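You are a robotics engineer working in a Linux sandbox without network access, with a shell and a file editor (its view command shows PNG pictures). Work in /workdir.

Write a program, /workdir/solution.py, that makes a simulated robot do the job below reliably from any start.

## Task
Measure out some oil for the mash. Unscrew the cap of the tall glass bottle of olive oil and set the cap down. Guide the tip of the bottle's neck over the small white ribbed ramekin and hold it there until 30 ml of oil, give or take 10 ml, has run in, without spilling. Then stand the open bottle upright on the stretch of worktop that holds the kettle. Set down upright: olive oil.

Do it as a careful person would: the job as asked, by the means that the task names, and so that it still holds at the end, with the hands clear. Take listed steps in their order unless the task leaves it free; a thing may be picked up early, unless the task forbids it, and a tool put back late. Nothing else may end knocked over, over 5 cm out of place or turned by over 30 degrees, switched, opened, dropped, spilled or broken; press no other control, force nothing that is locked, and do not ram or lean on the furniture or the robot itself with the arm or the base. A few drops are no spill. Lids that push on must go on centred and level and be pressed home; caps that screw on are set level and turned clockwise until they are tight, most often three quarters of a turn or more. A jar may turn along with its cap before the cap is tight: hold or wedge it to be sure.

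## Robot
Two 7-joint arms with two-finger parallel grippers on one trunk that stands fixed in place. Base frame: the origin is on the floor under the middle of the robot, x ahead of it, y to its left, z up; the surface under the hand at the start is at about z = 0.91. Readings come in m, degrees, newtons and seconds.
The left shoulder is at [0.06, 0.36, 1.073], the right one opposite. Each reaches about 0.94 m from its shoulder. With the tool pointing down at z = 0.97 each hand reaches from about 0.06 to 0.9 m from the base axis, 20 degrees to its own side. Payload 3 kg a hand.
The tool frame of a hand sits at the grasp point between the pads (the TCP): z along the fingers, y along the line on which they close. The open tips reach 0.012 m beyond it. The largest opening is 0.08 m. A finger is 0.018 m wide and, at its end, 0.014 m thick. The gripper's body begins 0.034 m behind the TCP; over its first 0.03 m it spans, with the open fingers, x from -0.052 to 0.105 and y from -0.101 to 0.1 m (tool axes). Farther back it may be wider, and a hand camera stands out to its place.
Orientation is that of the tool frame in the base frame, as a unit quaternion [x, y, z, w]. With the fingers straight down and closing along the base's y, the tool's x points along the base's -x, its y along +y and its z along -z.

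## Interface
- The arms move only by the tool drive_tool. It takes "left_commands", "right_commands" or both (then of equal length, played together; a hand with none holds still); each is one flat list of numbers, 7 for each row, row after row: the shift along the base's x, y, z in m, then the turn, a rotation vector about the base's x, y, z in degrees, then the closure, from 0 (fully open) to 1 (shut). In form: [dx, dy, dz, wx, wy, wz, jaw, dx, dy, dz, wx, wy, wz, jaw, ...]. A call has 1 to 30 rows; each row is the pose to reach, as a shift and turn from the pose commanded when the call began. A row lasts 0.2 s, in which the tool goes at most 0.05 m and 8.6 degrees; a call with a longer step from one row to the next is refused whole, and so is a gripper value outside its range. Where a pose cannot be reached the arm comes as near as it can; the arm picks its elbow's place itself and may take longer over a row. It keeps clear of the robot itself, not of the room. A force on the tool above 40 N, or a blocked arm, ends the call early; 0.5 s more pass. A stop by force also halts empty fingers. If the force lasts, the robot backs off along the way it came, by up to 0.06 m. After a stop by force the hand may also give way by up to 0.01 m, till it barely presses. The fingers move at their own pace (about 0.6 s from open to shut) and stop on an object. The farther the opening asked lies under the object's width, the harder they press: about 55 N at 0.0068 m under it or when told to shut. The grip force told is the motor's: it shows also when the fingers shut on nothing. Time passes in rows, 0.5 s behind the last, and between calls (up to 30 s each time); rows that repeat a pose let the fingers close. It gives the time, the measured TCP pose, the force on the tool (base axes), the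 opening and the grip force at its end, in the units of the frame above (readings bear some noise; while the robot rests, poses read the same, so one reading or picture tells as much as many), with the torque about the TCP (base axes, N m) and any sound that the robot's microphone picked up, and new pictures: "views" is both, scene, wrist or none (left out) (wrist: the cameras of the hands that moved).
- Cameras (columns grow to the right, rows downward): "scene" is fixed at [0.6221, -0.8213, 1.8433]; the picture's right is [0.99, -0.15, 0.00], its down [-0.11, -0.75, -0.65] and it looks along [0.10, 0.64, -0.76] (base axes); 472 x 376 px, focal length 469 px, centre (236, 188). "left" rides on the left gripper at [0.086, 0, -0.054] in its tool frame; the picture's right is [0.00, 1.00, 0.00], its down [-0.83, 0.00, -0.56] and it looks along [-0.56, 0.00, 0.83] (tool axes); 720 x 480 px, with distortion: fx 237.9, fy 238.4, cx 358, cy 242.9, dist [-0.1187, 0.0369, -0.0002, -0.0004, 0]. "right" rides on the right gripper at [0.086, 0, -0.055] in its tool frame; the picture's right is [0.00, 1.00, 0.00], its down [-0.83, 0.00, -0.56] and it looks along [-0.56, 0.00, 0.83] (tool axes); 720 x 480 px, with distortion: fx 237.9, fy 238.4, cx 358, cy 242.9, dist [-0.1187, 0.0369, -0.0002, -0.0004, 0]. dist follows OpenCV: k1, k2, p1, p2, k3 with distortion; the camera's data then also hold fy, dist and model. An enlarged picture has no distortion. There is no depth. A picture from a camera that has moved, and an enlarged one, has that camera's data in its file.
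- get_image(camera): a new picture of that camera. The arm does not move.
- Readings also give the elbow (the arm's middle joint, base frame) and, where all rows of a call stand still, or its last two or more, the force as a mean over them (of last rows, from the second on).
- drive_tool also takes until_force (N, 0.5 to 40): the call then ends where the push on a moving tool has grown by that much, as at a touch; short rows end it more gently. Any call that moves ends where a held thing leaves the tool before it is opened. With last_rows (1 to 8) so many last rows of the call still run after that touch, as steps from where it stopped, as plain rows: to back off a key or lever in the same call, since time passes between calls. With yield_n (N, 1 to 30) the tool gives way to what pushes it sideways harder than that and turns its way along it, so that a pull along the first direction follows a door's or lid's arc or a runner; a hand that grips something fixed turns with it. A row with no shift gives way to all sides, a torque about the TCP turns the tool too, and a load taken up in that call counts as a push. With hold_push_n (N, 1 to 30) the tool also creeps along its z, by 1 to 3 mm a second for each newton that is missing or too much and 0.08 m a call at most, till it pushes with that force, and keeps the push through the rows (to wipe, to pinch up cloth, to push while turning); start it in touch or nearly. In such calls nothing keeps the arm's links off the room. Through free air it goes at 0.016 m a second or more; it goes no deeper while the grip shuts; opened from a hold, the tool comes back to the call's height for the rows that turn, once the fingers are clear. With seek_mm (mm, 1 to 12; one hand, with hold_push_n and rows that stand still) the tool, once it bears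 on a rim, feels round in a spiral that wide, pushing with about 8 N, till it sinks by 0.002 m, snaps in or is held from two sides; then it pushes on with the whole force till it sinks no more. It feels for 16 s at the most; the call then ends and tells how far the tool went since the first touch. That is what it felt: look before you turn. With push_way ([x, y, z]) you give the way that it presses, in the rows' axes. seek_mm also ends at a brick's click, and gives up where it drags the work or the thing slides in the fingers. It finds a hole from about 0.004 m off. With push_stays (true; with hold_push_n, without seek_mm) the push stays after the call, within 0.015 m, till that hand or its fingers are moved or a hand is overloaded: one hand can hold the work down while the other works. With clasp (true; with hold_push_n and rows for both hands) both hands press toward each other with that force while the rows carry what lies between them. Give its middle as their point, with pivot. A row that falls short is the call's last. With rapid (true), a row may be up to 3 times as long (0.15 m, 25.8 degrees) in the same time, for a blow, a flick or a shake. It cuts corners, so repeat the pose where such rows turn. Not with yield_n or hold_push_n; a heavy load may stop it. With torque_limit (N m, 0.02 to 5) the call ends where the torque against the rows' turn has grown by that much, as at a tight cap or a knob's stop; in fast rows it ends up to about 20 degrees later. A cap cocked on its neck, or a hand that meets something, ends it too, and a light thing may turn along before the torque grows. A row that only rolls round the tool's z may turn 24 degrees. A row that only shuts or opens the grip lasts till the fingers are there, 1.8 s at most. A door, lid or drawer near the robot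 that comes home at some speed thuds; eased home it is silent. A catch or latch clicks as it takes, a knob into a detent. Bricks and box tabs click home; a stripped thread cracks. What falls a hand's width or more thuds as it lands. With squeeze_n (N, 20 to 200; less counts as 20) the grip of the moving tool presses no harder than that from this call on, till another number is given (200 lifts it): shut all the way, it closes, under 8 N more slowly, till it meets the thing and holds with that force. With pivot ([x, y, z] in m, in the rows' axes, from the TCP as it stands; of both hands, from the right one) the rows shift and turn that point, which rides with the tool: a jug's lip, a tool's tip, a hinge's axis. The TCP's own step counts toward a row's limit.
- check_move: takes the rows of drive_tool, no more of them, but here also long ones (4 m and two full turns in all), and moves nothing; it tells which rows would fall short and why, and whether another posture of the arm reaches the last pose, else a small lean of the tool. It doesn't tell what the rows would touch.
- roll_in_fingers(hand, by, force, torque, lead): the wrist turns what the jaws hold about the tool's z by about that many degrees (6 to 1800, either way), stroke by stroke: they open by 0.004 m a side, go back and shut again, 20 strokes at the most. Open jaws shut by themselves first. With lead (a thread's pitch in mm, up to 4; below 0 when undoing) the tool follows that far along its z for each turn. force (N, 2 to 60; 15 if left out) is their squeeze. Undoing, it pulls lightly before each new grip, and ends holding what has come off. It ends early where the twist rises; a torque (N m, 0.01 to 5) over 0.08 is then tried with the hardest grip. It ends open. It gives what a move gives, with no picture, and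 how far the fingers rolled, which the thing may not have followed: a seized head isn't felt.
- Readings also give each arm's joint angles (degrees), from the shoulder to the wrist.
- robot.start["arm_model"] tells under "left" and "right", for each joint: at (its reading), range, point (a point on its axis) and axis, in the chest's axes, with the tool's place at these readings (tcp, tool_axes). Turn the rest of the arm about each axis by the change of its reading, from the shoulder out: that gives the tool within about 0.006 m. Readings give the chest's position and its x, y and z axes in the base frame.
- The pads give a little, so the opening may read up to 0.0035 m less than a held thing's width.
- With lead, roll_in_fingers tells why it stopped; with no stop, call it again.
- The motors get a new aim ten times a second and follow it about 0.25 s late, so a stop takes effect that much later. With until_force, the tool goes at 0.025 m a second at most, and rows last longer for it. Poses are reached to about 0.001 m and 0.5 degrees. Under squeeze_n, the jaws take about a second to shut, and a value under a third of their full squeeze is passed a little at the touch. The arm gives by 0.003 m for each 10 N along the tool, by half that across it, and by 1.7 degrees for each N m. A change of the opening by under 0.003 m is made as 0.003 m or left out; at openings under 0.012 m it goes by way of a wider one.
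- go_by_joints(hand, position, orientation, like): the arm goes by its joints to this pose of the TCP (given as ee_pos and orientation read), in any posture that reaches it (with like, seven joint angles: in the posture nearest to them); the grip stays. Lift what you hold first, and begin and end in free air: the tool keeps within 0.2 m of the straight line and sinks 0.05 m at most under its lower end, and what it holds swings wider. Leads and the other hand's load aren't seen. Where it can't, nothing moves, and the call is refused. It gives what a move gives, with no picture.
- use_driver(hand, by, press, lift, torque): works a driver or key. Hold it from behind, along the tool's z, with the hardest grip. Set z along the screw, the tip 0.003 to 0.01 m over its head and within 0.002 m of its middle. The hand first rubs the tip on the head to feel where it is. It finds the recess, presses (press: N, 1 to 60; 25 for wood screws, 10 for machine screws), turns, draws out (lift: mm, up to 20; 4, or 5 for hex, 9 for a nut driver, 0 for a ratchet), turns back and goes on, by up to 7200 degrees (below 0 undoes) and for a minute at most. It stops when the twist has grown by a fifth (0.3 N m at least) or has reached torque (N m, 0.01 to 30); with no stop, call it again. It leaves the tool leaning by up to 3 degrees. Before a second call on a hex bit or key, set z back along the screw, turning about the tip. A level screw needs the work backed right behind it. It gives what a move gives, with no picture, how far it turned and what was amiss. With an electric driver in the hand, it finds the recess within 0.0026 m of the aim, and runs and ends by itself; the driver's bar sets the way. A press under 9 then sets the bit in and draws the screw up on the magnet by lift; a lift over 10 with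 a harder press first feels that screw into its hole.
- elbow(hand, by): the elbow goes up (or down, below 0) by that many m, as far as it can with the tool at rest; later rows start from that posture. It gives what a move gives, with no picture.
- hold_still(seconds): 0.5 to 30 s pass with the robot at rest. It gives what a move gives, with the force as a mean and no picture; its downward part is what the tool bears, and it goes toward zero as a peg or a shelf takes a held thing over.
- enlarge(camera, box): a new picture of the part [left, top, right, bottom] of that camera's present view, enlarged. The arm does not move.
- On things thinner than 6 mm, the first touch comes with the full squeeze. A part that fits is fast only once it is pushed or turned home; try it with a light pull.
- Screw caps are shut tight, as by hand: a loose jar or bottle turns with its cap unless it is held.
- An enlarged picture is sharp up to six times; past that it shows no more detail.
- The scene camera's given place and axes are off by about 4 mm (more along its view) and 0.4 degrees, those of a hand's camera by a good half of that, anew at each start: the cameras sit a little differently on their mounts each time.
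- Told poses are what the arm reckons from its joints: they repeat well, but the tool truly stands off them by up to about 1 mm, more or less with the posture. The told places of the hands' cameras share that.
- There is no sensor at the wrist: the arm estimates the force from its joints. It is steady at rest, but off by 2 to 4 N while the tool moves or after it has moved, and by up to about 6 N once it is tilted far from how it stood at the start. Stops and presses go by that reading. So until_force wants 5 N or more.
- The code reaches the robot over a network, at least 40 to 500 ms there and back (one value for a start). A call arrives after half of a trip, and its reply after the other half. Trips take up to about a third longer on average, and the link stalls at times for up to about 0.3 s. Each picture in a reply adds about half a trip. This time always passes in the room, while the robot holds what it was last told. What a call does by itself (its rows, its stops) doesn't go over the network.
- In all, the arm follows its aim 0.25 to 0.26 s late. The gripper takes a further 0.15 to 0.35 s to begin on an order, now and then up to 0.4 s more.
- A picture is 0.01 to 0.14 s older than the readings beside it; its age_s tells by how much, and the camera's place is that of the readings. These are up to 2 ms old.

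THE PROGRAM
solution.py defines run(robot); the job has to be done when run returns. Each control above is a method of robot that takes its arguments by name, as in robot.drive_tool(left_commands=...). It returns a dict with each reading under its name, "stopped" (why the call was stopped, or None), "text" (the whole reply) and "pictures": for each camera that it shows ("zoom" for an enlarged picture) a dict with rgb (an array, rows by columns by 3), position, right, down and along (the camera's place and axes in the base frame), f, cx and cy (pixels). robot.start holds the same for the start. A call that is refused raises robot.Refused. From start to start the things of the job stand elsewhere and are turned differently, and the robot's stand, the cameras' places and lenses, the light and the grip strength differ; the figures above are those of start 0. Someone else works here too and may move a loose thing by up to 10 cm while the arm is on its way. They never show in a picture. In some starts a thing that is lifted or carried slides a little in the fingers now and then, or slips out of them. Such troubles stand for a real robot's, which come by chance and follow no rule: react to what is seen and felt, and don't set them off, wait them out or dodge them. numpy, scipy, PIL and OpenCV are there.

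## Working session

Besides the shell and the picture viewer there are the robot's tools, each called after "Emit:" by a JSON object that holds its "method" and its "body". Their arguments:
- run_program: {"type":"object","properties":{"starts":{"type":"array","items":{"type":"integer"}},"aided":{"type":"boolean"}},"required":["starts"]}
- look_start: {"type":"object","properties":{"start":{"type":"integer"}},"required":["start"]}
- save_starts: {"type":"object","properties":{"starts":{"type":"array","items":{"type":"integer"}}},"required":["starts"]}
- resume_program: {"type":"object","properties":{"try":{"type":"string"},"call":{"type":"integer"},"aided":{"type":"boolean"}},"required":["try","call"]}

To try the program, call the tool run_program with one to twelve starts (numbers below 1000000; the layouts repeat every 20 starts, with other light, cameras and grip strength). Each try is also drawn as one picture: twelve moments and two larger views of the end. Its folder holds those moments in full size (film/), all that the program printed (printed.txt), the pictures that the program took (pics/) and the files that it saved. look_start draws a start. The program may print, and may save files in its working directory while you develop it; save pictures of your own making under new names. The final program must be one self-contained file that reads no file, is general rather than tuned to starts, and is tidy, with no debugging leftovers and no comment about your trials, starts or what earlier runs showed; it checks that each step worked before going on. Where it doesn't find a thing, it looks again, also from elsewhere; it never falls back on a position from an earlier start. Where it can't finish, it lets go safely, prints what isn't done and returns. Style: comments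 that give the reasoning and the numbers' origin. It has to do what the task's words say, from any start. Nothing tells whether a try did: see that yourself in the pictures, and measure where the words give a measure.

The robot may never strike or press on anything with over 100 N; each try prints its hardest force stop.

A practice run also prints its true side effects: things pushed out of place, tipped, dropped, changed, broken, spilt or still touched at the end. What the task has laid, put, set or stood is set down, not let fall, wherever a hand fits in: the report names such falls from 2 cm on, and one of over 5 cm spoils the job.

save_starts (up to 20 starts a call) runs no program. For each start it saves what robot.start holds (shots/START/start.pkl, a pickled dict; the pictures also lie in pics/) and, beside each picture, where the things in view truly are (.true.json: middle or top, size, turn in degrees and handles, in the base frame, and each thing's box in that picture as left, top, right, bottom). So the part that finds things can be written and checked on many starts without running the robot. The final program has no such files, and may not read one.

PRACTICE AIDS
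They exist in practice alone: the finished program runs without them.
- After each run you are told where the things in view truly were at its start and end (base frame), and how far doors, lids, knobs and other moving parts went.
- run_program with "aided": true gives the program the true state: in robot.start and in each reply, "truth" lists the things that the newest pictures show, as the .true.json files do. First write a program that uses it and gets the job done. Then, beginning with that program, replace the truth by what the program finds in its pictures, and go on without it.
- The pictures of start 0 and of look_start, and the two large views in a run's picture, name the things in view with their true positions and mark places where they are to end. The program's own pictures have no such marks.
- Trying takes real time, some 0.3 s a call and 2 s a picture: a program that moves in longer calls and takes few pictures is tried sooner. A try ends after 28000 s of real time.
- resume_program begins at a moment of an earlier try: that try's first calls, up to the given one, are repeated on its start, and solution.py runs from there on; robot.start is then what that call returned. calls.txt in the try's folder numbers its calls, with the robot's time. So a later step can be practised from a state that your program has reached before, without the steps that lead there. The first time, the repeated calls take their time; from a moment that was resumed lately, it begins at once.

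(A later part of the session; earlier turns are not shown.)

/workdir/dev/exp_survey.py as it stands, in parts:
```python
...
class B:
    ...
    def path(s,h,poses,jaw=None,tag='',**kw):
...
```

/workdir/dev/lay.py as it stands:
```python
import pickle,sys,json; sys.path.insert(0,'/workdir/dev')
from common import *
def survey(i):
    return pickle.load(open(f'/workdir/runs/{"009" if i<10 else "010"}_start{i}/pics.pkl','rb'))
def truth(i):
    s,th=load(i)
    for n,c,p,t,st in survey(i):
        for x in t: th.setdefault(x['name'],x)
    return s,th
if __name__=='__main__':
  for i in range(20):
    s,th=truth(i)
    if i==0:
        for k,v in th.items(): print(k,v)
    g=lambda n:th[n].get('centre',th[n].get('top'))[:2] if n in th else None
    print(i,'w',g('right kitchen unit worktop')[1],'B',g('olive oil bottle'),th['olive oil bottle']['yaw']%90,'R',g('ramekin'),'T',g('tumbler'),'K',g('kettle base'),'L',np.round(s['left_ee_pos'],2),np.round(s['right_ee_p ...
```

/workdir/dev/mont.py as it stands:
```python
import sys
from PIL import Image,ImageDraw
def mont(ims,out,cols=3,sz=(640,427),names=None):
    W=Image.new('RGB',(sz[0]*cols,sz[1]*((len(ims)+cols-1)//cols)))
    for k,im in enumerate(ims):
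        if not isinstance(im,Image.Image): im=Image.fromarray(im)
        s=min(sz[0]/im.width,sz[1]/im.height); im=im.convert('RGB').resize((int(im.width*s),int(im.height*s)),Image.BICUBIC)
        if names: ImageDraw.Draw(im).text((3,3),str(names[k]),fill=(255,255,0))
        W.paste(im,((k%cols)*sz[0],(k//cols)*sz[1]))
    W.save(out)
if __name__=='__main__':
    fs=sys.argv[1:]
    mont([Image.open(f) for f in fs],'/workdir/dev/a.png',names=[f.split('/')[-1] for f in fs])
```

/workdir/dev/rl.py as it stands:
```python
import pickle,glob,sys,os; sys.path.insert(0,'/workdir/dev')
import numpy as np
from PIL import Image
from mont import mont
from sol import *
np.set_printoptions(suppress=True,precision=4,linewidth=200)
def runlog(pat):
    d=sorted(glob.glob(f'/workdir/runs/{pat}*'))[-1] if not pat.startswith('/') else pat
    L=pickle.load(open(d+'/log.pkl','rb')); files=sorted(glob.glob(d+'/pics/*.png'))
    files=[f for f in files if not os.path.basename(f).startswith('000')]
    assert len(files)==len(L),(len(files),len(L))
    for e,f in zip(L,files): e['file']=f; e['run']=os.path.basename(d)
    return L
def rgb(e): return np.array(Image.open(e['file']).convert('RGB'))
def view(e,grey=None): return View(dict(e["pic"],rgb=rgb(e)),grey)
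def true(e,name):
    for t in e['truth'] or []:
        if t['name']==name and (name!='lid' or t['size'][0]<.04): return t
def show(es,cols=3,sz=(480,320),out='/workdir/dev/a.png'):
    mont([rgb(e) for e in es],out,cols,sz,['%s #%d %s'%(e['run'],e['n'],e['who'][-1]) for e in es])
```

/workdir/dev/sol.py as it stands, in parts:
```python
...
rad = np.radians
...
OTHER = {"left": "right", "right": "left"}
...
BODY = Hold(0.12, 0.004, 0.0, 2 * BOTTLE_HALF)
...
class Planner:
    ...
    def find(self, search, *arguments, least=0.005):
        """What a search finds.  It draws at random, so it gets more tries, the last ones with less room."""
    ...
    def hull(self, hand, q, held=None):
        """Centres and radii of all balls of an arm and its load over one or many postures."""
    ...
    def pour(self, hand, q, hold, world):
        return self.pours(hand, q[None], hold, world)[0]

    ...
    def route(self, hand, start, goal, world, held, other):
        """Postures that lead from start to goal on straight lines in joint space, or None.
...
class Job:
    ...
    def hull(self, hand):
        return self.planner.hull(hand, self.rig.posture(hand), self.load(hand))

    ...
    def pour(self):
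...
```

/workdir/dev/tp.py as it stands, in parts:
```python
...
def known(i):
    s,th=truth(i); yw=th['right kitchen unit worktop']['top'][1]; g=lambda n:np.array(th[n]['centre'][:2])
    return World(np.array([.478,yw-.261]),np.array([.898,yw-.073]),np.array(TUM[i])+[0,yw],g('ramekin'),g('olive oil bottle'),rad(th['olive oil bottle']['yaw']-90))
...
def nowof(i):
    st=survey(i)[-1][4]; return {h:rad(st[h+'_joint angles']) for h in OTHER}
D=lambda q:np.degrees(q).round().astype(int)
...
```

Emit:
{"method": "run_program", "body": {"starts": [26,29,30,31,32,33,34,35,36,37], "aided": true}}

```text
start 26: the program ran to its end; ended at 287 s after 250 calls; force stops 0; side effects: none; picture: runs/030_start26/film.png
truly, at the start (base frame, m): olive oil bottle middle [0.668, -0.253, 1.054], turned -98.0 degrees; ramekin middle [0.566, 0.074, 0.933], turned -145.0 degrees; right kitchen unit worktop top [0.788, -0.149, 0.91], turned -90.0 degrees; lid middle [0.668, -0.253, 1.191], turned -98.0 degrees
truly, at the end (base frame, m): olive oil bottle middle [0.739, -0.015, 1.054], turned -84.0 degrees; ramekin middle [0.566, 0.074, 0.933], turned -145.0 degrees; right kitchen unit worktop top [0.788, -0.149, 0.91], turned -90.0 degrees
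truly, parts that move: kettle switch turns from 0 (shut) to 14 (open) degrees: 0 at the start, 0 to 0 on the way, 0 at the end; kettle lid turns from 0 (shut) to 82 (open) degrees: -0 at the start, -0 to -0 on the way, -0 at the end; kitchen unit cupboard drawer slides from 0 (shut) to 475 (open) mm: 0 at the start, 0 to 0 on the way, 0 at the end; microwave door turns from 0 (shut) to 100 (open) degrees: 0 at the start, 0 to 0 on the way, 0 at the end; microwave turntable turns from 0 (shut) to 90 (open) degrees: 0 at the start, 0 to 0 on the way, 0 at the end; right wall cupboard cupboard door turns from 0 (shut) to 94 (open) degrees: 0 at the start, 0 to 0 on the way, 0 at the end; tap spout turns from 0 (shut) to 60 (open) degrees: 0 at the start, 0 to 0 on the way, 0 at the end; tap lever turns from 0 (shut) to 40 (open) degrees: -0 at the start, -0 to -0 on the way, -0 at the end
Planning anew: the bottle now stands where there is room to work.
Done: 30 ml of oil are in the ramekin, and the open bottle stands on the worktop.

start 29: the program ran to its end; ended at 365 s after 270 calls; force stops 0; side effects: none; picture: runs/030_start29/film.png
truly, at the start (base frame, m): olive oil bottle middle [0.632, 0.14, 1.054], turned 78.0 degrees; ramekin middle [0.527, -0.144, 0.933], turned -84.0 degrees; right kitchen unit worktop top [0.788, -0.099, 0.91], turned -90.0 degrees; lid middle [0.632, 0.14, 1.191], turned 78.0 degrees
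truly, at the end (base frame, m): olive oil bottle middle [0.544, -0.006, 1.054], turned 93.0 degrees; ramekin middle [0.527, -0.144, 0.933], turned -84.0 degrees; right kitchen unit worktop top [0.788, -0.099, 0.91], turned -90.0 degrees
truly, parts that move: kettle lid turns from 0 (shut) to 82 (open) degrees: -0 at the start, -0 to -0 on the way, -0 at the end; kettle switch turns from 0 (shut) to 14 (open) degrees: 0 at the start, 0 to 0 on the way, 0 at the end; microwave door turns from 0 (shut) to 100 (open) degrees: 0 at the start, 0 to 0 on the way, 0 at the end; kitchen unit cupboard drawer slides from 0 (shut) to 475 (open) mm: 0 at the start, 0 to 0 on the way, 0 at the end; tap spout turns from 0 (shut) to 60 (open) degrees: 0 at the start, 0 to 0 on the way, 0 at the end
Planning anew: the oil cannot be poured and watched from this grip.
Planning anew: the oil cannot be poured and watched from this grip.
Done: 28 ml of oil are in the ramekin, and the open bottle stands on the worktop.

start 30: the program ran to its end; ended at 233 s after 173 calls; force stops 0; side effects: none; picture: runs/030_start30/film.png
truly, at the start (base frame, m): olive oil bottle middle [0.617, -0.077, 1.054], turned 162.0 degrees; ramekin middle [0.673, 0.059, 0.933], turned 178.0 degrees; right kitchen unit worktop top [0.788, -0.099, 0.91], turned -90.0 degrees; lid middle [0.617, -0.077, 1.191], turned 162.0 degrees
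truly, at the end (base frame, m): olive oil bottle middle [0.642, -0.087, 1.054], turned 168.0 degrees; ramekin middle [0.673, 0.059, 0.933], turned 178.0 degrees; right kitchen unit worktop top [0.788, -0.099, 0.91], turned -90.0 degrees
truly, parts that move: kettle lid turns from 0 (shut) to 82 (open) degrees: -0 at the start, -0 to -0 on the way, -0 at the end; kettle switch turns from 0 (shut) to 14 (open) degrees: 0 at the start, 0 to 0 on the way, 0 at the end; kitchen unit cupboard drawer slides from 0 (shut) to 475 (open) mm: 0 at the start, 0 to 0 on the way, 0 at the end; microwave door turns from 0 (shut) to 100 (open) degrees: 0 at the start, 0 to 0 on the way, 0 at the end; microwave turntable turns from 0 (shut) to 90 (open) degrees: 0 at the start, 0 to 0 on the way, 0 at the end
Done: 29 ml of oil are in the ramekin, and the open bottle stands on the worktop.

start 31: the program ran to its end; ended at 227 s after 178 calls; force stops 0; side effects: none; picture: runs/030_start31/film.png
truly, at the start (base frame, m): olive oil bottle middle [0.59, -0.092, 1.054], turned 23.0 degrees; ramekin middle [0.736, -0.029, 0.933], turned -67.0 degrees; right kitchen unit worktop top [0.788, -0.149, 0.91], turned -90.0 degrees; lid middle [0.59, -0.092, 1.191], turned 23.0 degrees
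truly, at the end (base frame, m): olive oil bottle middle [0.605, -0.106, 1.054], turned 30.0 degrees; ramekin middle [0.736, -0.029, 0.933], turned -67.0 degrees; right kitchen unit worktop top [0.788, -0.149, 0.91], turned -90.0 degrees
truly, parts that move: kettle switch turns from 0 (shut) to 14 (open) degrees: 0 at the start, 0 to 0 on the way, 0 at the end; kettle lid turns from 0 (shut) to 82 (open) degrees: -0 at the start, -0 to -0 on the way, -0 at the end; tap lever turns from 0 (shut) to 40 (open) degrees: -0 at the start, -0 to -0 on the way, -0 at the end; tap spout turns from 0 (shut) to 60 (open) degrees: 0 at the start, 0 to 0 on the way, 0 at the end
Done: 31 ml of oil are in the ramekin, and the open bottle stands on the worktop.

start 32: the program ran to its end; ended at 276 s after 209 calls; force stops 0; side effects: none; picture: runs/030_start32/film.png
truly, at the start (base frame, m): olive oil bottle middle [0.657, -0.22, 1.054], turned -110.0 degrees; ramekin middle [0.628, -0.032, 0.933], turned -70.0 degrees; right kitchen unit worktop top [0.788, -0.099, 0.91], turned -90.0 degrees; lid middle [0.657, -0.22, 1.191], turned -110.0 degrees
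truly, at the end (base frame, m): olive oil bottle middle [0.736, 0.073, 1.054], turned -49.0 degrees; ramekin middle [0.628, -0.032, 0.933], turned -70.0 degrees; right kitchen unit worktop top [0.788, -0.099, 0.91], turned -90.0 degrees
truly, parts that move: kettle lid turns from 0 (shut) to 82 (open) degrees: -0 at the start, -0 to -0 on the way, -0 at the end; kettle switch turns from 0 (shut) to 14 (open) degrees: 0 at the start, 0 to 0 on the way, 0 at the end; kitchen unit cupboard drawer slides from 0 (shut) to 475 (open) mm: 0 at the start, 0 to 0 on the way, 0 at the end; microwave door turns from 0 (shut) to 100 (open) degrees: 0 at the start, 0 to 0 on the way, 0 at the end; tap spout turns from 0 (shut) to 60 (open) degrees: 0 at the start, 0 to 0 on the way, 0 at the end; tap lever turns from 0 (shut) to 40 (open) degrees: -0 at the start, -0 to -0 on the way, -0 at the end; second wall cupboard cupboard door turns from 0 (shut) to 94 (open) degrees: 0 at the start, 0 to 0 on the way, 0 at the end; third wall cupboard cupboard door turns from 0 (shut) to 94 (open) degrees: 0 at the start, 0 to 0 on the way, 0 at the end
Done: 31 ml of oil are in the ramekin, and the open bottle stands on the worktop.

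start 33: the program ran to its end; ended at 276 s after 222 calls; force stops 0; side effects: none; picture: runs/030_start33/film.png
truly, at the start (base frame, m): olive oil bottle middle [0.768, -0.089, 1.054], turned -115.0 degrees; ramekin middle [0.658, -0.119, 0.933], turned -104.0 degrees; right kitchen unit worktop top [0.788, -0.199, 0.91], turned -90.0 degrees; lid middle [0.768, -0.089, 1.191], turned -115.0 degrees
truly, at the end (base frame, m): olive oil bottle middle [0.546, -0.019, 1.054], turned -133.0 degrees; ramekin middle [0.658, -0.119, 0.933], turned -104.0 degrees; right kitchen unit worktop top [0.788, -0.199, 0.91], turned -90.0 degrees
truly, parts that move: tap spout turns from 0 (shut) to 60 (open) degrees: 0 at the start, 0 to 0 on the way, 0 at the end; kettle lid turns from 0 (shut) to 82 (open) degrees: -0 at the start, -0 to -0 on the way, -0 at the end; kettle switch turns from 0 (shut) to 14 (open) degrees: 0 at the start, 0 to 0 on the way, 0 at the end; kitchen unit cupboard drawer slides from 0 (shut) to 475 (open) mm: 0 at the start, 0 to 0 on the way, 0 at the end; microwave door turns from 0 (shut) to 100 (open) degrees: 0 at the start, 0 to 0 on the way, 0 at the end
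Planning anew: the bottle now stands where there is room to work.
Done: 30 ml of oil are in the ramekin, and the open bottle stands on the worktop.

start 34: the program ran to its end; ended at 256 s after 168 calls; force stops 0; side effects: none; picture: runs/030_start34/film.png
truly, at the start (base frame, m): olive oil bottle middle [0.66, -0.126, 1.054], turned -74.0 degrees; ramekin middle [0.674, -0.263, 0.933], turned 169.0 degrees; right kitchen unit worktop top [0.788, -0.199, 0.91], turned -90.0 degrees; lid middle [0.66, -0.126, 1.191], turned -74.0 degrees
truly, at the end (base frame, m): olive oil bottle middle [0.646, -0.114, 1.054], turned -78.0 degrees; ramekin middle [0.674, -0.263, 0.933], turned 169.0 degrees; right kitchen unit worktop top [0.788, -0.199, 0.91], turned -90.0 degrees
truly, parts that move: tap spout turns from 0 (shut) to 60 (open) degrees: 0 at the start, 0 to 0 on the way, 0 at the end; kitchen unit cupboard drawer slides from 0 (shut) to 475 (open) mm: 0 at the start, 0 to 0 on the way, 0 at the end; kettle switch turns from 0 (shut) to 14 (open) degrees: 0 at the start, 0 to 0 on the way, 0 at the end; kettle lid turns from 0 (shut) to 82 (open) degrees: -0 at the start, -0 to -0 on the way, -0 at the end; microwave door turns from 0 (shut) to 100 (open) degrees: 0 at the start, 0 to 0 on the way, 0 at the end
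Done: 26 ml of oil are in the ramekin, and the open bottle stands on the worktop.

start 35: the program ran to its end; ended at 212 s after 210 calls; force stops 0; side effects: none; picture: runs/030_start35/film.png
truly, at the start (base frame, m): olive oil bottle middle [0.632, -0.059, 1.054], turned 86.0 degrees; ramekin middle [0.758, 0.042, 0.933], turned 174.0 degrees; right kitchen unit worktop top [0.788, -0.149, 0.91], turned -90.0 degrees; lid middle [0.632, -0.059, 1.191], turned 86.0 degrees; tumbler middle [0.622, -0.35, 0.956], turned 180.0 degrees; kettle lid middle [0.898, -0.226, 1.125], turned to -0.0 degrees (shut 0.0, open 82.0)
truly, at the end (base frame, m): olive oil bottle middle [0.623, -0.031, 1.054], turned 119.0 degrees; ramekin middle [0.758, 0.042, 0.933], turned 174.0 degrees; right kitchen unit worktop top [0.788, -0.149, 0.91], turned -90.0 degrees
truly, parts that move: kettle lid turns from 0 (shut) to 82 (open) degrees: -0 at the start, -0 to -0 on the way, -0 at the end; kettle switch turns from 0 (shut) to 14 (open) degrees: 0 at the start, 0 to 0 on the way, 0 at the end
Done: 32 ml of oil are in the ramekin, and the open bottle stands on the worktop.

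start 36: the program ran to its end; ended at 286 s after 226 calls; force stops 0; side effects: none; picture: runs/030_start36/film.png
truly, at the start (base frame, m): olive oil bottle middle [0.75, -0.087, 1.054], turned 179.0 degrees; ramekin middle [0.61, -0.106, 0.933], turned -113.0 degrees; right kitchen unit worktop top [0.788, -0.199, 0.91], turned -90.0 degrees; lid middle [0.75, -0.087, 1.191], turned 179.0 degrees
truly, at the end (base frame, m): olive oil bottle middle [0.609, -0.257, 1.054], turned -180.0 degrees; ramekin middle [0.61, -0.106, 0.933], turned -113.0 degrees; right kitchen unit worktop top [0.788, -0.199, 0.91], turned -90.0 degrees
truly, parts that move: kettle lid turns from 0 (shut) to 82 (open) degrees: -0 at the start, -0 to -0 on the way, -0 at the end; kettle switch turns from 0 (shut) to 14 (open) degrees: 0 at the start, 0 to 0 on the way, 0 at the end; kitchen unit cupboard drawer slides from 0 (shut) to 475 (open) mm: 0 at the start, 0 to 0 on the way, 0 at the end; tap spout turns from 0 (shut) to 60 (open) degrees: 0 at the start, 0 to 0 on the way, 0 at the end
Planning anew: the bottle now stands where there is room to work.
Done: 30 ml of oil are in the ramekin, and the open bottle stands on the worktop.

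start 37: the program ran to its end; ended at 306 s after 215 calls; force stops 0; side effects: none; picture: runs/030_start37/film.png
truly, at the start (base frame, m): olive oil bottle middle [0.807, -0.098, 1.054], turned -92.0 degrees; ramekin middle [0.713, -0.216, 0.933], turned 96.0 degrees; right kitchen unit worktop top [0.788, -0.199, 0.91], turned -90.0 degrees; lid middle [0.807, -0.098, 1.191], turned -92.0 degrees; kettle lid middle [0.898, -0.276, 1.125], turned to -0.0 degrees (shut 0.0, open 82.0); tumbler middle [0.69, -0.343, 0.956], turned 180.0 degrees
truly, at the end (base frame, m): olive oil bottle middle [0.628, -0.101, 1.054], turned -54.0 degrees; ramekin middle [0.713, -0.216, 0.933], turned 96.0 degrees; right kitchen unit worktop top [0.788, -0.199, 0.91], turned -90.0 degrees
truly, parts that move: kettle lid turns from 0 (shut) to 82 (open) degrees: -0 at the start, -0 to -0 on the way, -0 at the end; kettle switch turns from 0 (shut) to 14 (open) degrees: 0 at the start, 0 to 0 on the way, 0 at the end; kitchen unit cupboard drawer slides from 0 (shut) to 475 (open) mm: 0 at the start, 0 to 0 on the way, 0 at the end; tap spout turns from 0 (shut) to 60 (open) degrees: 0 at the start, 0 to 0 on the way, 0 at the end; microwave door turns from 0 (shut) to 100 (open) degrees: 0 at the start, 0 to 0 on the way, 0 at the end
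Planning anew: the bottle now stands where there is room to work.
Planning anew: the left arm left its way: another posture.
Planning anew: the bottle slid in the fingers.
Done: 28 ml of oil are in the ramekin, and the open bottle stands on the worktop.
```

```bash
cd /workdir; python3 dev/sum.py 030 | grep -v Done: | cut -c1-420
```

```text
== 030_start26 cpu 8.2 conf 0.48 bot:r:0.91 ram:r:0.90 c:4mm:0.82 c:1mm:0.82 
  #33 ANEW: the bottle now stands where there is room to work. bot:r:0.37 bot:l:0.78 ram:r:0.89 c:5mm:0.69 bias:2,1:0.52 cap:0.63 cap:0.76 cap:0.57 gauge:0.83/0.78 c:1mm:0.66 
  hold h 0.119..0.122 pitch -1..0 score>=0.37  oil |94.0° 2 7 11 18 22 26 28 =30.0
== 030_start29 cpu 5.9 conf 0.87 bot:r:0.19 bot:l:0.78 ram:r:0.93 c:7mm:0.57 bias:-2,-0:0.51 cap:0.92 cap:0.59 cap:0.82 c:5mm:0.45 
  #63 ANEW: the oil cannot be poured and watched from this grip. bot:r:0.73 ram:l:0.77 c:8mm:0.45 bias:-1,-1:0.51 c:3mm:0.44 
  #82 ANEW: the oil cannot be poured and watched from this grip. bot:r:0.70 ram:l:0.85 c:2mm:0.66 bias:2,0:0.49 gauge:0.98/0.95 c:2mm:0.68 
  hold h 0.119..0.121 pitch -0..1 score>=0.44  oil |93.4° 3 8 12 16 21 22 25 25 28 27 27 =28.3
== 030_start30 cpu 1.8 conf 0.59 bot:r:0.73 ram:r:0.53 c:5mm:0.63 bias:-1,-0:0.51 cap:0.45 cap:0.89 cap:0.73 gauge:0.69/0.86 c:2mm:0.65 
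  hold h 0.120..0.124 pitch -0..1 score>=0.37  oil |94.0° 9 16 22 27 =28.7
== 030_start31 cpu 2.0 conf 0.85 bot:r:0.28 bot:l:0.90 ram:r:0.71 c:3mm:0.59 bias:2,-2:0.50 cap:0.84 cap:0.45 
  #38 REFUSED go_by_joints it found no way there; nothing moved left [ 38.  43.  -1.  32. -20.  90.  71.] 
  #41 REFUSED go_by_joints it found no way there; nothing moved left [ 27.  44.  18.  35. -54.  69.  41.] cap:0.67 gauge:0.75/0.88 c:2mm:0.56 
  hold h 0.118..0.120 pitch -1..-0 score>=0.32  oil |94.0° 10 16 24 25 30 =30.9
== 030_start32 cpu 2.1 conf 0.91 bot:r:0.61 ram:r:0.89 c:6mm:0.69 bias:3,-1:0.50 cap:0.57 cap:0.90 cap:0.78 gauge:0.74/0.66 c:1mm:0.51 
  hold h 0.119..0.121 pitch -0..1 score>=0.33  oil |95.2° 11 17 24 29 =30.9
== 030_start33 cpu 5.2 conf 0.59 bot:r:0.58 ram:r:0.90 c:4mm:0.78 c:2mm:0.80 
  #40 ANEW: the bottle now stands where there is room to work. bot:r:0.16 bot:l:0.81 ram:r:0.90 c:3mm:0.66 bias:3,-2:0.40 cap:0.49 cap:0.92 cap:0.78 gauge:0.72/0.70 c:1mm:0.71 
  hold h 0.120..0.129 pitch -1..0 score>=0.40  oil |94.6° 6 11 15 22 22 27 29 =30.0
== 030_start34 cpu 2.1 conf 0.87 bot:r:0.94 ram:r:0.88 c:6mm:0.54 bias:4,1:0.45 cap:0.55 cap:0.73 cap:0.67 gauge:0.86/0.89 c:1mm:0.59 
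  hold h 0.119..0.128 pitch -2..-0 score>=0.39  oil |93.4° 6 11 14 19 22 25 25 =25.6
== 030_start35 cpu 3.1 conf 0.9 bot:r:0.60 ram:r:0.40 ram:l:0.87 c:2mm:0.67 bias:2,-2:0.53 cap:0.40 cap:0.85 cap:0.66 gauge:0.71/0.90 c:3mm:0.71 
  hold h 0.119..0.126 pitch -0..0 score>=0.41  oil |95.2° 8 15 17 23 26 31 =31.8
== 030_start36 cpu 5.2 conf 0.85 bot:r:0.41 ram:r:0.91 c:3mm:0.78 c:2mm:0.78 
  #39 ANEW: the bottle now stands where there is room to work. bot:r:0.13 bot:l:0.77 ram:r:0.91 c:3mm:0.67 bias:1,-1:0.43 cap:0.71 cap:0.91 cap:0.80 gauge:0.88/0.78 c:0mm:0.69 
  hold h 0.120..0.122 pitch -1..1 score>=0.33  oil |94.0° 2 7 10 13 16 19 21 23 21 |94.6° 23 26 30 =30.5
== 030_start37 cpu 4.5 conf 0.0 bot:r:1.01 ram:r:0.87 c:6mm:0.81 c:2mm:0.80 
  #37 ANEW: the bottle now stands where there is room to work. bot:r:0.47 ram:r:0.88 
  #48 ANEW: the left arm left its way: another posture. bot:r:0.47 ram:r:0.88 c:7mm:0.47 bias:-1,2:0.52 cap:0.55 cap:0.89 cap:0.72 gauge:0.82/0.79 
  #90 ANEW: the bottle slid in the fingers. ram:r:0.81 gauge:0.82/0.80 c:1mm:0.56 
  hold h 0.120..0.131 pitch -1..-0 score>=0.47  oil |93.4° 4 11 13 19 23 25 28 =27.8
```

```bash
cd /workdir; grep -v "^  " runs/030_start29/log.txt | awk '/^#4[4-9] /,/^#100 /' | cut -c1-190 | head -75
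```

```text
#44 94.8 set_cap_down/jaws drive l [0.7207, -0.0274, 0.9246] F[-0.2, -1.2, 0.9] gap 0.0500 q[39, 51, -14, 64, 11, 67, 95]
#45 96.6 set_cap_down drive l [0.7205, -0.0273, 0.9325] F[-0.2, -1.8, 0.6] gap 0.0500 q[39, 50, -14, 64, 11, 68, 95]
#46 98.5 set_cap_down/jaws drive l [0.7205, -0.0273, 0.9325] F[-0.2, -1.8, 0.6] gap 0.0798 q[39, 50, -14, 64, 11, 68, 95]
#47  set_cap_down/look_at_cap enlar left
DEV look_at_cap [ 0.7229 -0.0262] 0.82 (array([ 0.7219, -0.028 ]), np.float32(0.640978))
#48 100.8 set_cap_down drive l [0.7203, -0.0277, 0.9824] F[0.6, -0.2, 0.2] gap 0.0798 q[39, 48, -14, 60, 10, 73, 96]
#49 109.1 park/travel/hop go_by l [0.5692, -0.0601, 1.3295] F[0.7, 0.2, 1.0] gap 0.0798 q[31, 16, 6, 64, 11, 88, 67] dq 1.6 cpu 5.7
#50 111.2 park/travel/hop go_by l [0.5457, 0.1188, 1.4142] F[1.2, -0.5, 0.9] gap 0.0798 q[26, 1, 3, 68, -6, 100, 27] dq 12.8
#51 112.5 pour/stand_bottle/carry drive r [0.6337, 0.1403, 1.0643] F[2.8, -1.5, -7.1] gap 0.0615 q[30, 36, 29, 96, -118, 81, -53]
#52  stand_bottle/carry/has_slid get_i right
DEV hold 0.1200 0.0036 0.8 0.49
#53 114.7 pour/stand_bottle/carry drive r [0.6395, 0.0955, 1.0651] F[3.5, 0.1, -5.4] gap 0.0615 q[27, 31, 28, 103, -118, 78, -49]
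#54  stand_bottle/carry/has_slid get_i right
DEV hold 0.1203 0.0039 0.1 0.50
#55 117.0 pour/stand_bottle/carry drive r [0.6474, 0.0486, 1.0651] F[2.7, -0.7, -5.2] gap 0.0615 q[24, 26, 26, 110, -119, 75, -46]
#56  stand_bottle/carry/has_slid get_i right
DEV hold 0.1199 0.0040 -0.1 0.49
#57  stand_bottle/put_down/has_slid get_i right
DEV hold 0.1198 0.0041 -0.2 0.49
#58 119.7 pour/stand_bottle/put_down drive r [0.6476, 0.0483, 1.0506] F[4.4, -1.0, -3.2] gap 0.0615 q[24, 27, 26, 110, -119, 76, -45]
#59 123.9 stand_bottle/put_down/touch_down drive r [0.648, 0.0487, 1.0309] F[3.5, -0.4, -2.8] gap 0.0615 q[25, 30, 25, 109, -120, 77, -44] STOP stopped in row 17 (right hand): the force on t
#60 125.8 stand_bottle/put_down/jaws drive r [0.6479, 0.0487, 1.0308] F[2.6, -1.9, 0.1] gap 0.0685 q[25, 30, 25, 109, -120, 77, -44]
#61 127.6 stand_bottle/put_down/jaws drive r [0.6479, 0.0487, 1.0308] F[2.6, -1.9, 0.1] gap 0.0800 q[25, 30, 25, 109, -120, 77, -44]
#62 129.8 pour/stand_bottle/put_down drive r [0.5792, 0.0631, 1.0304] F[4.8, -0.9, -0.9] gap 0.0800 q[29, 25, 27, 117, -115, 83, -42]
#63  stand_bottle/put_down/bottle_ahead get_i right
DEV centre [0.6564 0.0463] [ 0.0045 -0.0015] 0.45
Planning anew: the oil cannot be poured and watched from this grip.
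#64  take_stock/locate_bottle enlar right
#65  take_stock/locate_bottle enlar right
DEV bottle right [0.6486 0.0483] 348 0.73
#66  take_stock/locate_ramekin enlar left
#67  take_stock/locate_ramekin enlar left
DEV ramekin left [ 0.5273 -0.1437] 0.77
#68 138.3 take_bottle/grip/jaws drive r [0.5791, 0.0634, 1.0305] F[4.3, -1.8, -1.8] gap 0.0800 q[29, 25, 28, 117, -115, 83, -42] cpu 4.2
#69 139.6 grip/travel/hop go_by r [0.5025, 0.1426, 1.0243] F[5.6, -1.4, 2.0] gap 0.0800 q[32, 32, 37, 113, -115, 94, -48] dq 2.4
#70 141.6 grip/travel/hop go_by r [0.5759, 0.0637, 1.0301] F[2.1, -0.6, -1.0] gap 0.0800 q[-5, 46, 67, 120, -135, 102, -53] dq 4.9
#71  take_bottle/grip/bottle_ahead get_i right
DEV centre [0.6566 0.0468] [ 0.008  -0.0015] 0.45
#72 143.7 take_bottle/grip drive r [0.6145, 0.0551, 1.0305] F[3.4, -0.6, -0.9] gap 0.0800 q[-6, 47, 65, 116, -138, 98, -54]
#73 145.4 take_bottle/grip drive r [0.6486, 0.0482, 1.0291] F[4.0, -2.3, -0.5] gap 0.0800 q[-6, 48, 63, 112, -140, 95, -56]
#74 147.3 take_bottle/grip/jaws drive r [0.6488, 0.0479, 1.0293] F[4.2, -2.5, -0.6] gap 0.0615 q[-6, 48, 63, 112, -140, 95, -56]
#75  take_bottle/grip get_i right
DEV bias [-0.0011 -0.0008] 0.51
#76  stand_bottle/put_down/has_slid get_i right cpu 5.2
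DEV hold 0.1203 0.0038 0.4 0.51
#77 154.8 pour/stand_bottle/put_down drive r [0.6491, 0.0482, 1.0353] F[4.1, -2.7, -6.4] gap 0.0615 q[-6, 48, 63, 112, -140, 94, -56]
#78 157.0 stand_bottle/put_down/touch_down drive r [0.6494, 0.0483, 1.0293] F[3.4, -3.6, -3.4] gap 0.0615 q[-6, 48, 62, 112, -140, 94, -55] STOP stopped in row 7 (right hand): the force on t
#79 158.9 stand_bottle/put_down/jaws drive r [0.6485, 0.0484, 1.0296] F[4.5, -1.8, -0.8] gap 0.0685 q[-6, 48, 62, 112, -140, 94, -55]
#80 160.9 stand_bottle/put_down/jaws drive r [0.6485, 0.0484, 1.0296] F[4.5, -1.8, -0.8] gap 0.0800 q[-6, 48, 62, 112, -140, 94, -55]
#81 163.1 pour/stand_bottle/put_down drive r [0.5811, 0.0623, 1.0288] F[4.8, -2.6, -1.3] gap 0.0800 q[-4, 45, 66, 119, -135, 101, -52]
#82  stand_bottle/put_down/bottle_ahead get_i right
DEV centre [0.6563 0.047 ] [ 0.003  -0.0005] 0.44
Planning anew: the oil cannot be poured and watched from this grip.
#83  take_stock/locate_bottle enlar right
#84  take_stock/locate_bottle enlar right
DEV bottle right [0.6488 0.0494] 350 0.70
#85  take_stock/locate_ramekin enlar left
#86  take_stock/locate_ramekin enlar left
DEV ramekin left [ 0.527 -0.147] 0.85
#87 173.4 park/travel/hop go_by r [0.4821, -0.0141, 1.0224] F[3.8, -1.7, -0.2] gap 0.0800 q[13, 18, 49, 137, -110, 99, -47] dq 2.3 cpu 5.9
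#88 175.0 park/travel/hop go_by r [0.4085, -0.1583, 1.0684] F[2.4, -0.6, -0.7] gap 0.0800 q[25, -7, 38, 154, -86, 98, -42] dq 0.8
#89 176.9 park/travel/hop go_by r [0.4697, -0.2262, 1.1171] F[-0.3, -1.5, 0.0] gap 0.0800 q[14, -6, 25, 126, -46, 97, -26] dq 0.5
#90 178.8 park/travel/hop go_by r [0.5444, -0.25, 1.2417] F[-1.0, -1.1, -1.3] gap 0.0800 q[4, -6, 12, 99, -8, 95, -10] dq 0.1
#91 180.9 park/travel/hop go_by r [0.5459, -0.2796, 1.4151] F[-0.4, -1.7, 0.7] gap 0.0800 q[0, -10, 8, 81, 0, 97, 9] dq 4.3
#92 183.2 take_bottle/grip/jaws drive l [0.5458, 0.1184, 1.415] F[0.4, 1.2, 0.3] gap 0.0798 q[26, 1, 3, 68, -6, 100, 27]
#93 185.6 grip/travel/hop go_by l [0.5484, 0.4518, 1.2827] F[0.1, -0.6, -0.3] gap 0.0798 q[-3, -18, -12, 111, 15, 76, 50] dq 0.2
#94 187.8 grip/travel/hop go_by l [0.3373, 0.6453, 1.1056] F[0.0, -0.6, -0.5] gap 0.0798 q[-31, -38, -27, 154, 35, 51, 73] dq 0.5
#95 189.8 grip/travel/hop go_by l [0.5743, 0.4617, 1.0414] F[1.7, -0.7, 0.2] gap 0.0798 q[-26, 0, 2, 128, 52, 66, 61] dq 3.1
#96 191.8 grip/travel/hop go_by l [0.6618, 0.1219, 1.0303] F[3.1, 0.4, 1.0] gap 0.0798 q[-27, 38, 36, 102, 69, 81, 49] dq 0.4
#97  take_bottle/grip/bottle_ahead get_i left
DEV centre [0.6503 0.0499] [0.0015 0.0005] 0.66
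#98 193.7 take_bottle/grip drive l [0.6576, 0.0887, 1.0295] F[2.7, -0.5, 0.1] gap 0.0798 q[-25, 38, 37, 102, 71, 78, 48]
#99 195.4 take_bottle/grip drive l [0.6507, 0.0536, 1.03] F[3.0, -1.1, 0.9] gap 0.0798 q[-22, 39, 38, 102, 73, 75, 48]
#100 197.4 take_bottle/grip/jaws drive l [0.6504, 0.0532, 1.0303] F[2.8, 0.6, 0.5] gap 0.0615 q[-22, 38, 38, 102, 73, 75, 48]
```

```bash
cd /workdir; grep -v "^  " runs/030_start31/log.txt | awk '/^#35 /,/^#45 /' | cut -c1-220; echo; grep -v "^  " runs/030_start37/log.txt | awk '/^#43 /,/^#58 /' | cut -c1-260
```

```text
#35 74.7 unscrew roll_ l [0.5877, -0.0929, 1.2048] F[0.1, -0.1, 1.0] gap 0.0317 q[41, 30, 0, 56, 0, 94, 103] STOP it has come off its thread and is still held TEXT fingers rolled: -421.0 | strokes: 4
#36 76.2 unscrew/jaws drive l [0.5878, -0.0929, 1.2048] F[0.1, -0.1, 0.9] gap 0.0316 q[41, 30, 0, 56, 0, 94, 103]
#37 79.2 unscrew drive l [0.5856, -0.0917, 1.2544] F[1.2, -1.7, 1.1] gap 0.0317 q[48, 42, -21, 29, 15, 110, 100]
#38 REFUSED go_by_joints it found no way there; nothing moved left [ 38.  43.  -1.  32. -20.  90.  71.]
#39 81.4 travel/hop/hop go_by l [0.654, -0.064, 1.2502] F[-1.2, -2.2, 1.6] gap 0.0317 q[44, 43, -15, 31, 0, 100, 84] dq 3.7
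#40 82.8 travel/hop/hop go_by l [0.7124, -0.0404, 1.2603] F[0.1, -1.5, 0.9] gap 0.0317 q[38, 42, -4, 34, -18, 89, 71] dq 2.4
#41 REFUSED go_by_joints it found no way there; nothing moved left [ 27.  44.  18.  35. -54.  69.  41.]
#42 84.3 travel/hop/hop go_by l [0.7598, -0.0254, 1.2812] F[0.5, -0.9, 1.1] gap 0.0317 q[34, 44, 6, 33, -35, 79, 56] dq 1.7
#43 85.7 travel/hop/hop go_by l [0.7953, -0.0185, 1.3146] F[-0.5, -0.7, 1.7] gap 0.0317 q[28, 45, 16, 34, -52, 70, 41] dq 2.4
#44 87.4 set_cap_down/travel/hop go_by l [0.7953, 0.0696, 0.9795] F[-0.5, -1.1, 2.0] gap 0.0317 q[11, 59, 25, 43, -22, 81, 40] dq 3.2
#45 88.9 set_cap_down drive l [0.7961, 0.0697, 0.9363] F[-0.2, 0.2, 2.0] gap 0.0317 q[10, 60, 24, 48, -22, 76, 41]

#43  grip/guard/glance_at_cap enlar right
DEV confirm right [0.001 0.005] 0.93
#44 67.9 grip/travel/hop go_by l [0.5973, 0.0587, 1.3311] F[0.3, 1.8, 2.0] gap 0.0799 q[37, 1, 4, 90, -44, 76, 2] dq 11.5
#45  travel/check/glance_at_cap enlar right
DEV confirm right [0.001 0.005] 0.92
#46 70.2 grip/travel/hop go_by l [0.5364, -0.0899, 1.2254] F[3.0, 2.8, 2.6] gap 0.0799 q[42, 1, 11, 112, -82, 53, -23] dq 23.1
#47  travel/check/glance_at_cap enlar right
DEV confirm right [0.001 0.005] 0.92
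#48 72.8 grip/travel/hop go_by l [0.3261, -0.1638, 1.0307] F[2.1, 2.2, 1.2] gap 0.0799 q[48, 1, 18, 134, -119, 30, -48] dq 34.9
Planning anew: the left arm left its way: another posture.
#49  take_stock/locate_bottle enlar right
#50  take_stock/locate_bottle enlar right
DEV bottle right [ 0.6157 -0.0985] 178 0.47
#51  take_stock/locate_ramekin enlar right
#52  take_stock/locate_ramekin enlar right
DEV ramekin right [ 0.7093 -0.215 ] 0.88
#53 78.0 take_bottle/grip/jaws drive l [0.3268, -0.1637, 1.031] F[1.9, 1.7, 1.8] gap 0.0799 q[48, 1, 18, 134, -119, 30, -48] cpu 1.6
#54  grip/guard/glance_at_cap enlar right
DEV confirm right [0.001 0.005] 0.93
#55 80.4 grip/travel/hop go_by l [0.5423, -0.0953, 1.03] F[0.9, 3.2, 2.6] gap 0.0799 q[49, 18, 7, 122, -122, 69, -34] dq 1.0
#56  travel/check/glance_at_cap enlar right
DEV confirm right [0.001 0.005] 0.92
#57  take_bottle/grip/bottle_ahead get_i left
DEV centre [ 0.6207 -0.094 ] [0.005  0.0045] 0.47
#58 83.1 take_bottle/grip drive l [0.5786, -0.0921, 1.0302] F[2.0, 2.0, 3.1] gap 0.0799 q[47, 21, 5, 118, -124, 66, -34]
```

```bash
cd /workdir; cat > dev/t29.py <<'E'
import sys,time; sys.path.insert(0,'/workdir/dev')
from tp import *
from rl import runlog
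L=runlog('030_start29')
for n,b in((47,None),(75,None)):
    e=[e for e in L if e['n']==n][0]; now={h:rad(e['state'][h+'_joint angles']) for h in OTHER}
    w=replace(known(9),bottle=None,cap=np.array([.7207,-.0274])); P=Planner(truth(9)[0])
    for k in range(4):
        t=time.time(); pour=P.find(P.pour,'right',now['right'],BODY,w); s='pour %s %.1f'%(pour and (np.degrees(pour.azimuth),pour.side,pour.detour,round(pour.worth,3)),time.time()-t)
        if pour:
            post=P.find(P.watching,'right',pour,w,now['left']); s+=' post %s %.1f'%(post is not None and D(post),time.time()-t)
            if post is not None:
                r=P.route('left',now['left'],post,w,None,P.hull('right',now['right'],BODY.balls)); s+=' route %s %.1f'%(r and len(r),time.time()-t)
        print(n,s)
E
python3 dev/t29.py
```

```text
47 pour (np.float64(348.0), np.int64(1), (0.035, 0), np.float64(0.017)) 0.3 post False 4.8
47 pour (np.float64(348.0), np.int64(1), (0.035, 0), np.float64(0.017)) 0.3 post False 4.5
47 pour (np.float64(348.0), np.int64(1), (0.035, 0), np.float64(0.017)) 0.3 post False 4.1
47 pour (np.float64(348.0), np.int64(1), (0.035, 0), np.float64(0.017)) 0.2 post False 3.9
75 pour (np.float64(336.0), np.int64(1), (0.035, 0), np.float64(0.018)) 0.2 post [  31   47    7   39    7   94 -196] 3.2 route 2 3.4
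75 pour (np.float64(336.0), np.int64(1), (0.035, 0), np.float64(0.018)) 0.2 post False 3.8
75 pour (np.float64(336.0), np.int64(1), (0.035, 0), np.float64(0.018)) 0.2 post [ 53 -11 -11 115  19  52   2] 0.9 route 1 0.9
75 pour (np.float64(336.0), np.int64(1), (0.035, 0), np.float64(0.018)) 0.2 post [  34   47   10   38   13   89 -151] 4.0 route 1 4.0
```

View /workdir/runs/030_start29/film.png

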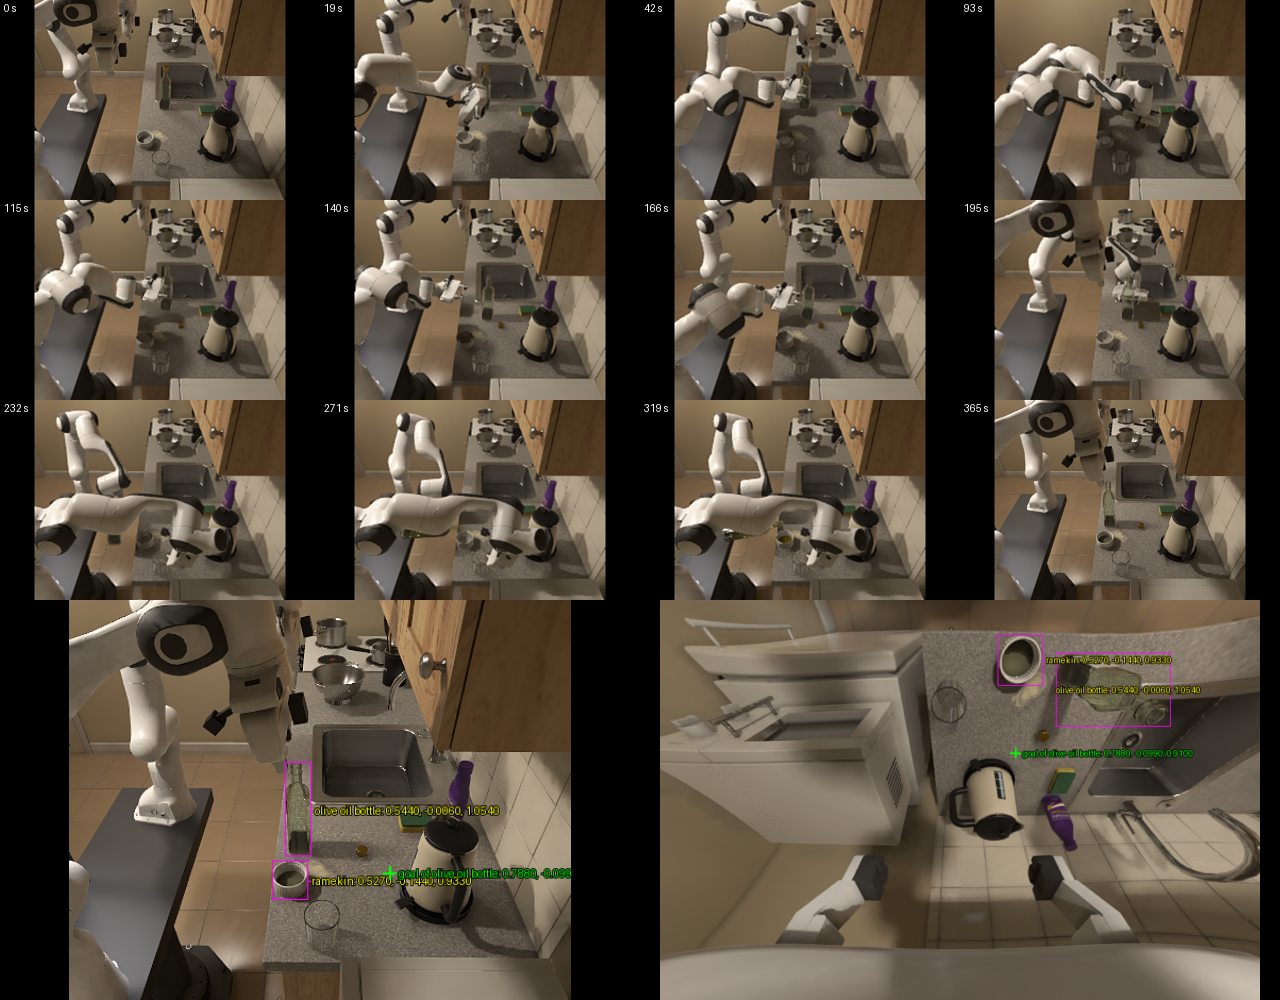

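```bash
cd /workdir; ls runs | wc -l; python3 dev/sum.py 012 013 02 03 2>/dev/null | grep -E "^==|MOVED|slipped|left the tool" | cut -c1-200 | grep -B1 -E "MOVED|slipped|left the tool" | cut -c1-200; grep -h "DEV confirm" runs/02[6-9]*/log.txt runs/030*/log.txt | awk '{s=$NF; c=$3; n[c]++; if(s<0.5) b[c]++} END{for(k in n) print k,n[k],b[k]+0}'; grep -B1 -E "DEV confirm.* (0\.[0-4][0-9]|-0\...)$" runs/02[6-9]*/log.txt runs/030*/log.txt | grep DEV | cut -c1-100
```

```text
88
== 025_start9 cpu 5.2 conf 0.87 bot:r:0.22 bot:l:0.75 ram:r:0.92 c:8mm:0.64 bias:-1,2:0.52 cap:0.89 cap:0.60 cap:0.22 
  #44 MOVED ramekin [  0.527  -0.144   0.933 -84.      0.   ]->[  0.576  -0.2     0.933 -82.      0.   ]  gauge:0.21/0.40 
left 29 0
scene 260 54
right 86 0
runs/026_start10/log.txt:DEV confirm scene [0.    0.009] 0.17
runs/026_start10/log.txt:DEV confirm scene [ 0.003 -0.01 ] 0.20
runs/026_start10/log.txt:DEV confirm scene [ 0.006 -0.017] 0.19
runs/026_start10/log.txt:DEV confirm scene [ 0.005 -0.017] 0.19
runs/026_start10/log.txt:DEV confirm scene [ 0.005 -0.017] 0.18
runs/026_start10/log.txt:DEV confirm scene [-0.001  0.008] 0.16
runs/026_start10/log.txt:DEV confirm scene [0.    0.009] 0.16
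runs/026_start10/log.txt:DEV confirm scene [ 0.003 -0.01 ] 0.20
runs/026_start10/log.txt:DEV confirm scene [0.    0.009] 0.17
runs/026_start10/log.txt:DEV confirm scene [-0.001  0.008] 0.16
runs/026_start10/log.txt:DEV confirm scene [ 0.003 -0.01 ] 0.20
runs/026_start10/log.txt:DEV confirm scene [0.    0.009] 0.16
runs/026_start10/log.txt:DEV confirm scene [-0.001  0.008] 0.16
runs/026_start10/log.txt:DEV confirm scene [0.    0.009] 0.17
runs/026_start10/log.txt:DEV confirm scene [ 0.006 -0.017] 0.18
runs/026_start10/log.txt:DEV confirm scene [ 0.005 -0.018] 0.20
runs/026_start10/log.txt:DEV confirm scene [ 0.005 -0.018] 0.20
runs/026_start10/log.txt:DEV confirm scene [0.    0.009] 0.16
runs/026_start10/log.txt:DEV confirm scene [0.    0.008] 0.16
runs/026_start10/log.txt:DEV confirm scene [ 0.003 -0.01 ] 0.20
runs/026_start10/log.txt:DEV confirm scene [0.    0.009] 0.16
runs/026_start10/log.txt:DEV confirm scene [ 0.005 -0.018] 0.20
runs/026_start10/log.txt:DEV confirm scene [ 0.003 -0.01 ] 0.20
runs/026_start10/log.txt:DEV confirm scene [ 0.005 -0.018] 0.19
runs/026_start10/log.txt:DEV confirm scene [ 0.003 -0.01 ] 0.20
runs/026_start11/log.txt:DEV confirm scene [ 0.009 -0.009] 0.19
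runs/026_start11/log.txt:DEV confirm scene [ 0.012 -0.008] 0.18
runs/026_start11/log.txt:DEV confirm scene [0.002 0.007] 0.20
runs/026_start11/log.txt:DEV confirm scene [0.002 0.007] 0.21
runs/026_start11/log.txt:DEV confirm scene [0.002 0.007] 0.20
runs/026_start11/log.txt:DEV confirm scene [0.002 0.007] 0.20
runs/026_start11/log.txt:DEV confirm scene [0.002 0.007] 0.20
runs/026_start11/log.txt:DEV confirm scene [0.002 0.007] 0.21
runs/026_start11/log.txt:DEV confirm scene [0.002 0.007] 0.21
runs/026_start11/log.txt:DEV confirm scene [0.002 0.007] 0.22
runs/026_start11/log.txt:DEV confirm scene [0.002 0.007] 0.21
runs/026_start11/log.txt:DEV confirm scene [0.002 0.007] 0.21
runs/026_start11/log.txt:DEV confirm scene [0.002 0.007] 0.21
runs/026_start11/log.txt:DEV confirm scene [0.002 0.007] 0.20
runs/026_start11/log.txt:DEV confirm scene [0.002 0.007] 0.21
runs/026_start11/log.txt:DEV confirm scene [0.002 0.007] 0.21
runs/026_start11/log.txt:DEV confirm scene [0.002 0.007] 0.20
runs/026_start11/log.txt:DEV confirm scene [0.002 0.007] 0.20
runs/026_start11/log.txt:DEV confirm scene [0.002 0.007] 0.20
runs/026_start11/log.txt:DEV confirm scene [0.003 0.007] 0.21
runs/026_start11/log.txt:DEV confirm scene [0.002 0.007] 0.21
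runs/026_start11/log.txt:DEV confirm scene [ 0.011 -0.008] 0.19
runs/026_start11/log.txt:DEV confirm scene [0.002 0.007] 0.20
runs/026_start11/log.txt:DEV confirm scene [0.002 0.007] 0.22
runs/026_start11/log.txt:DEV confirm scene [0.002 0.007] 0.21
runs/028_start19/log.txt:DEV confirm scene [-0.002 -0.028] 0.31
runs/029_start20/log.txt:DEV confirm scene [0. 0.] 0.47
runs/030_start26/log.txt:DEV confirm scene [ 0.006 -0.004] 0.48
runs/030_start37/log.txt:DEV confirm scene [-0.014 -0.027] 0.00
```

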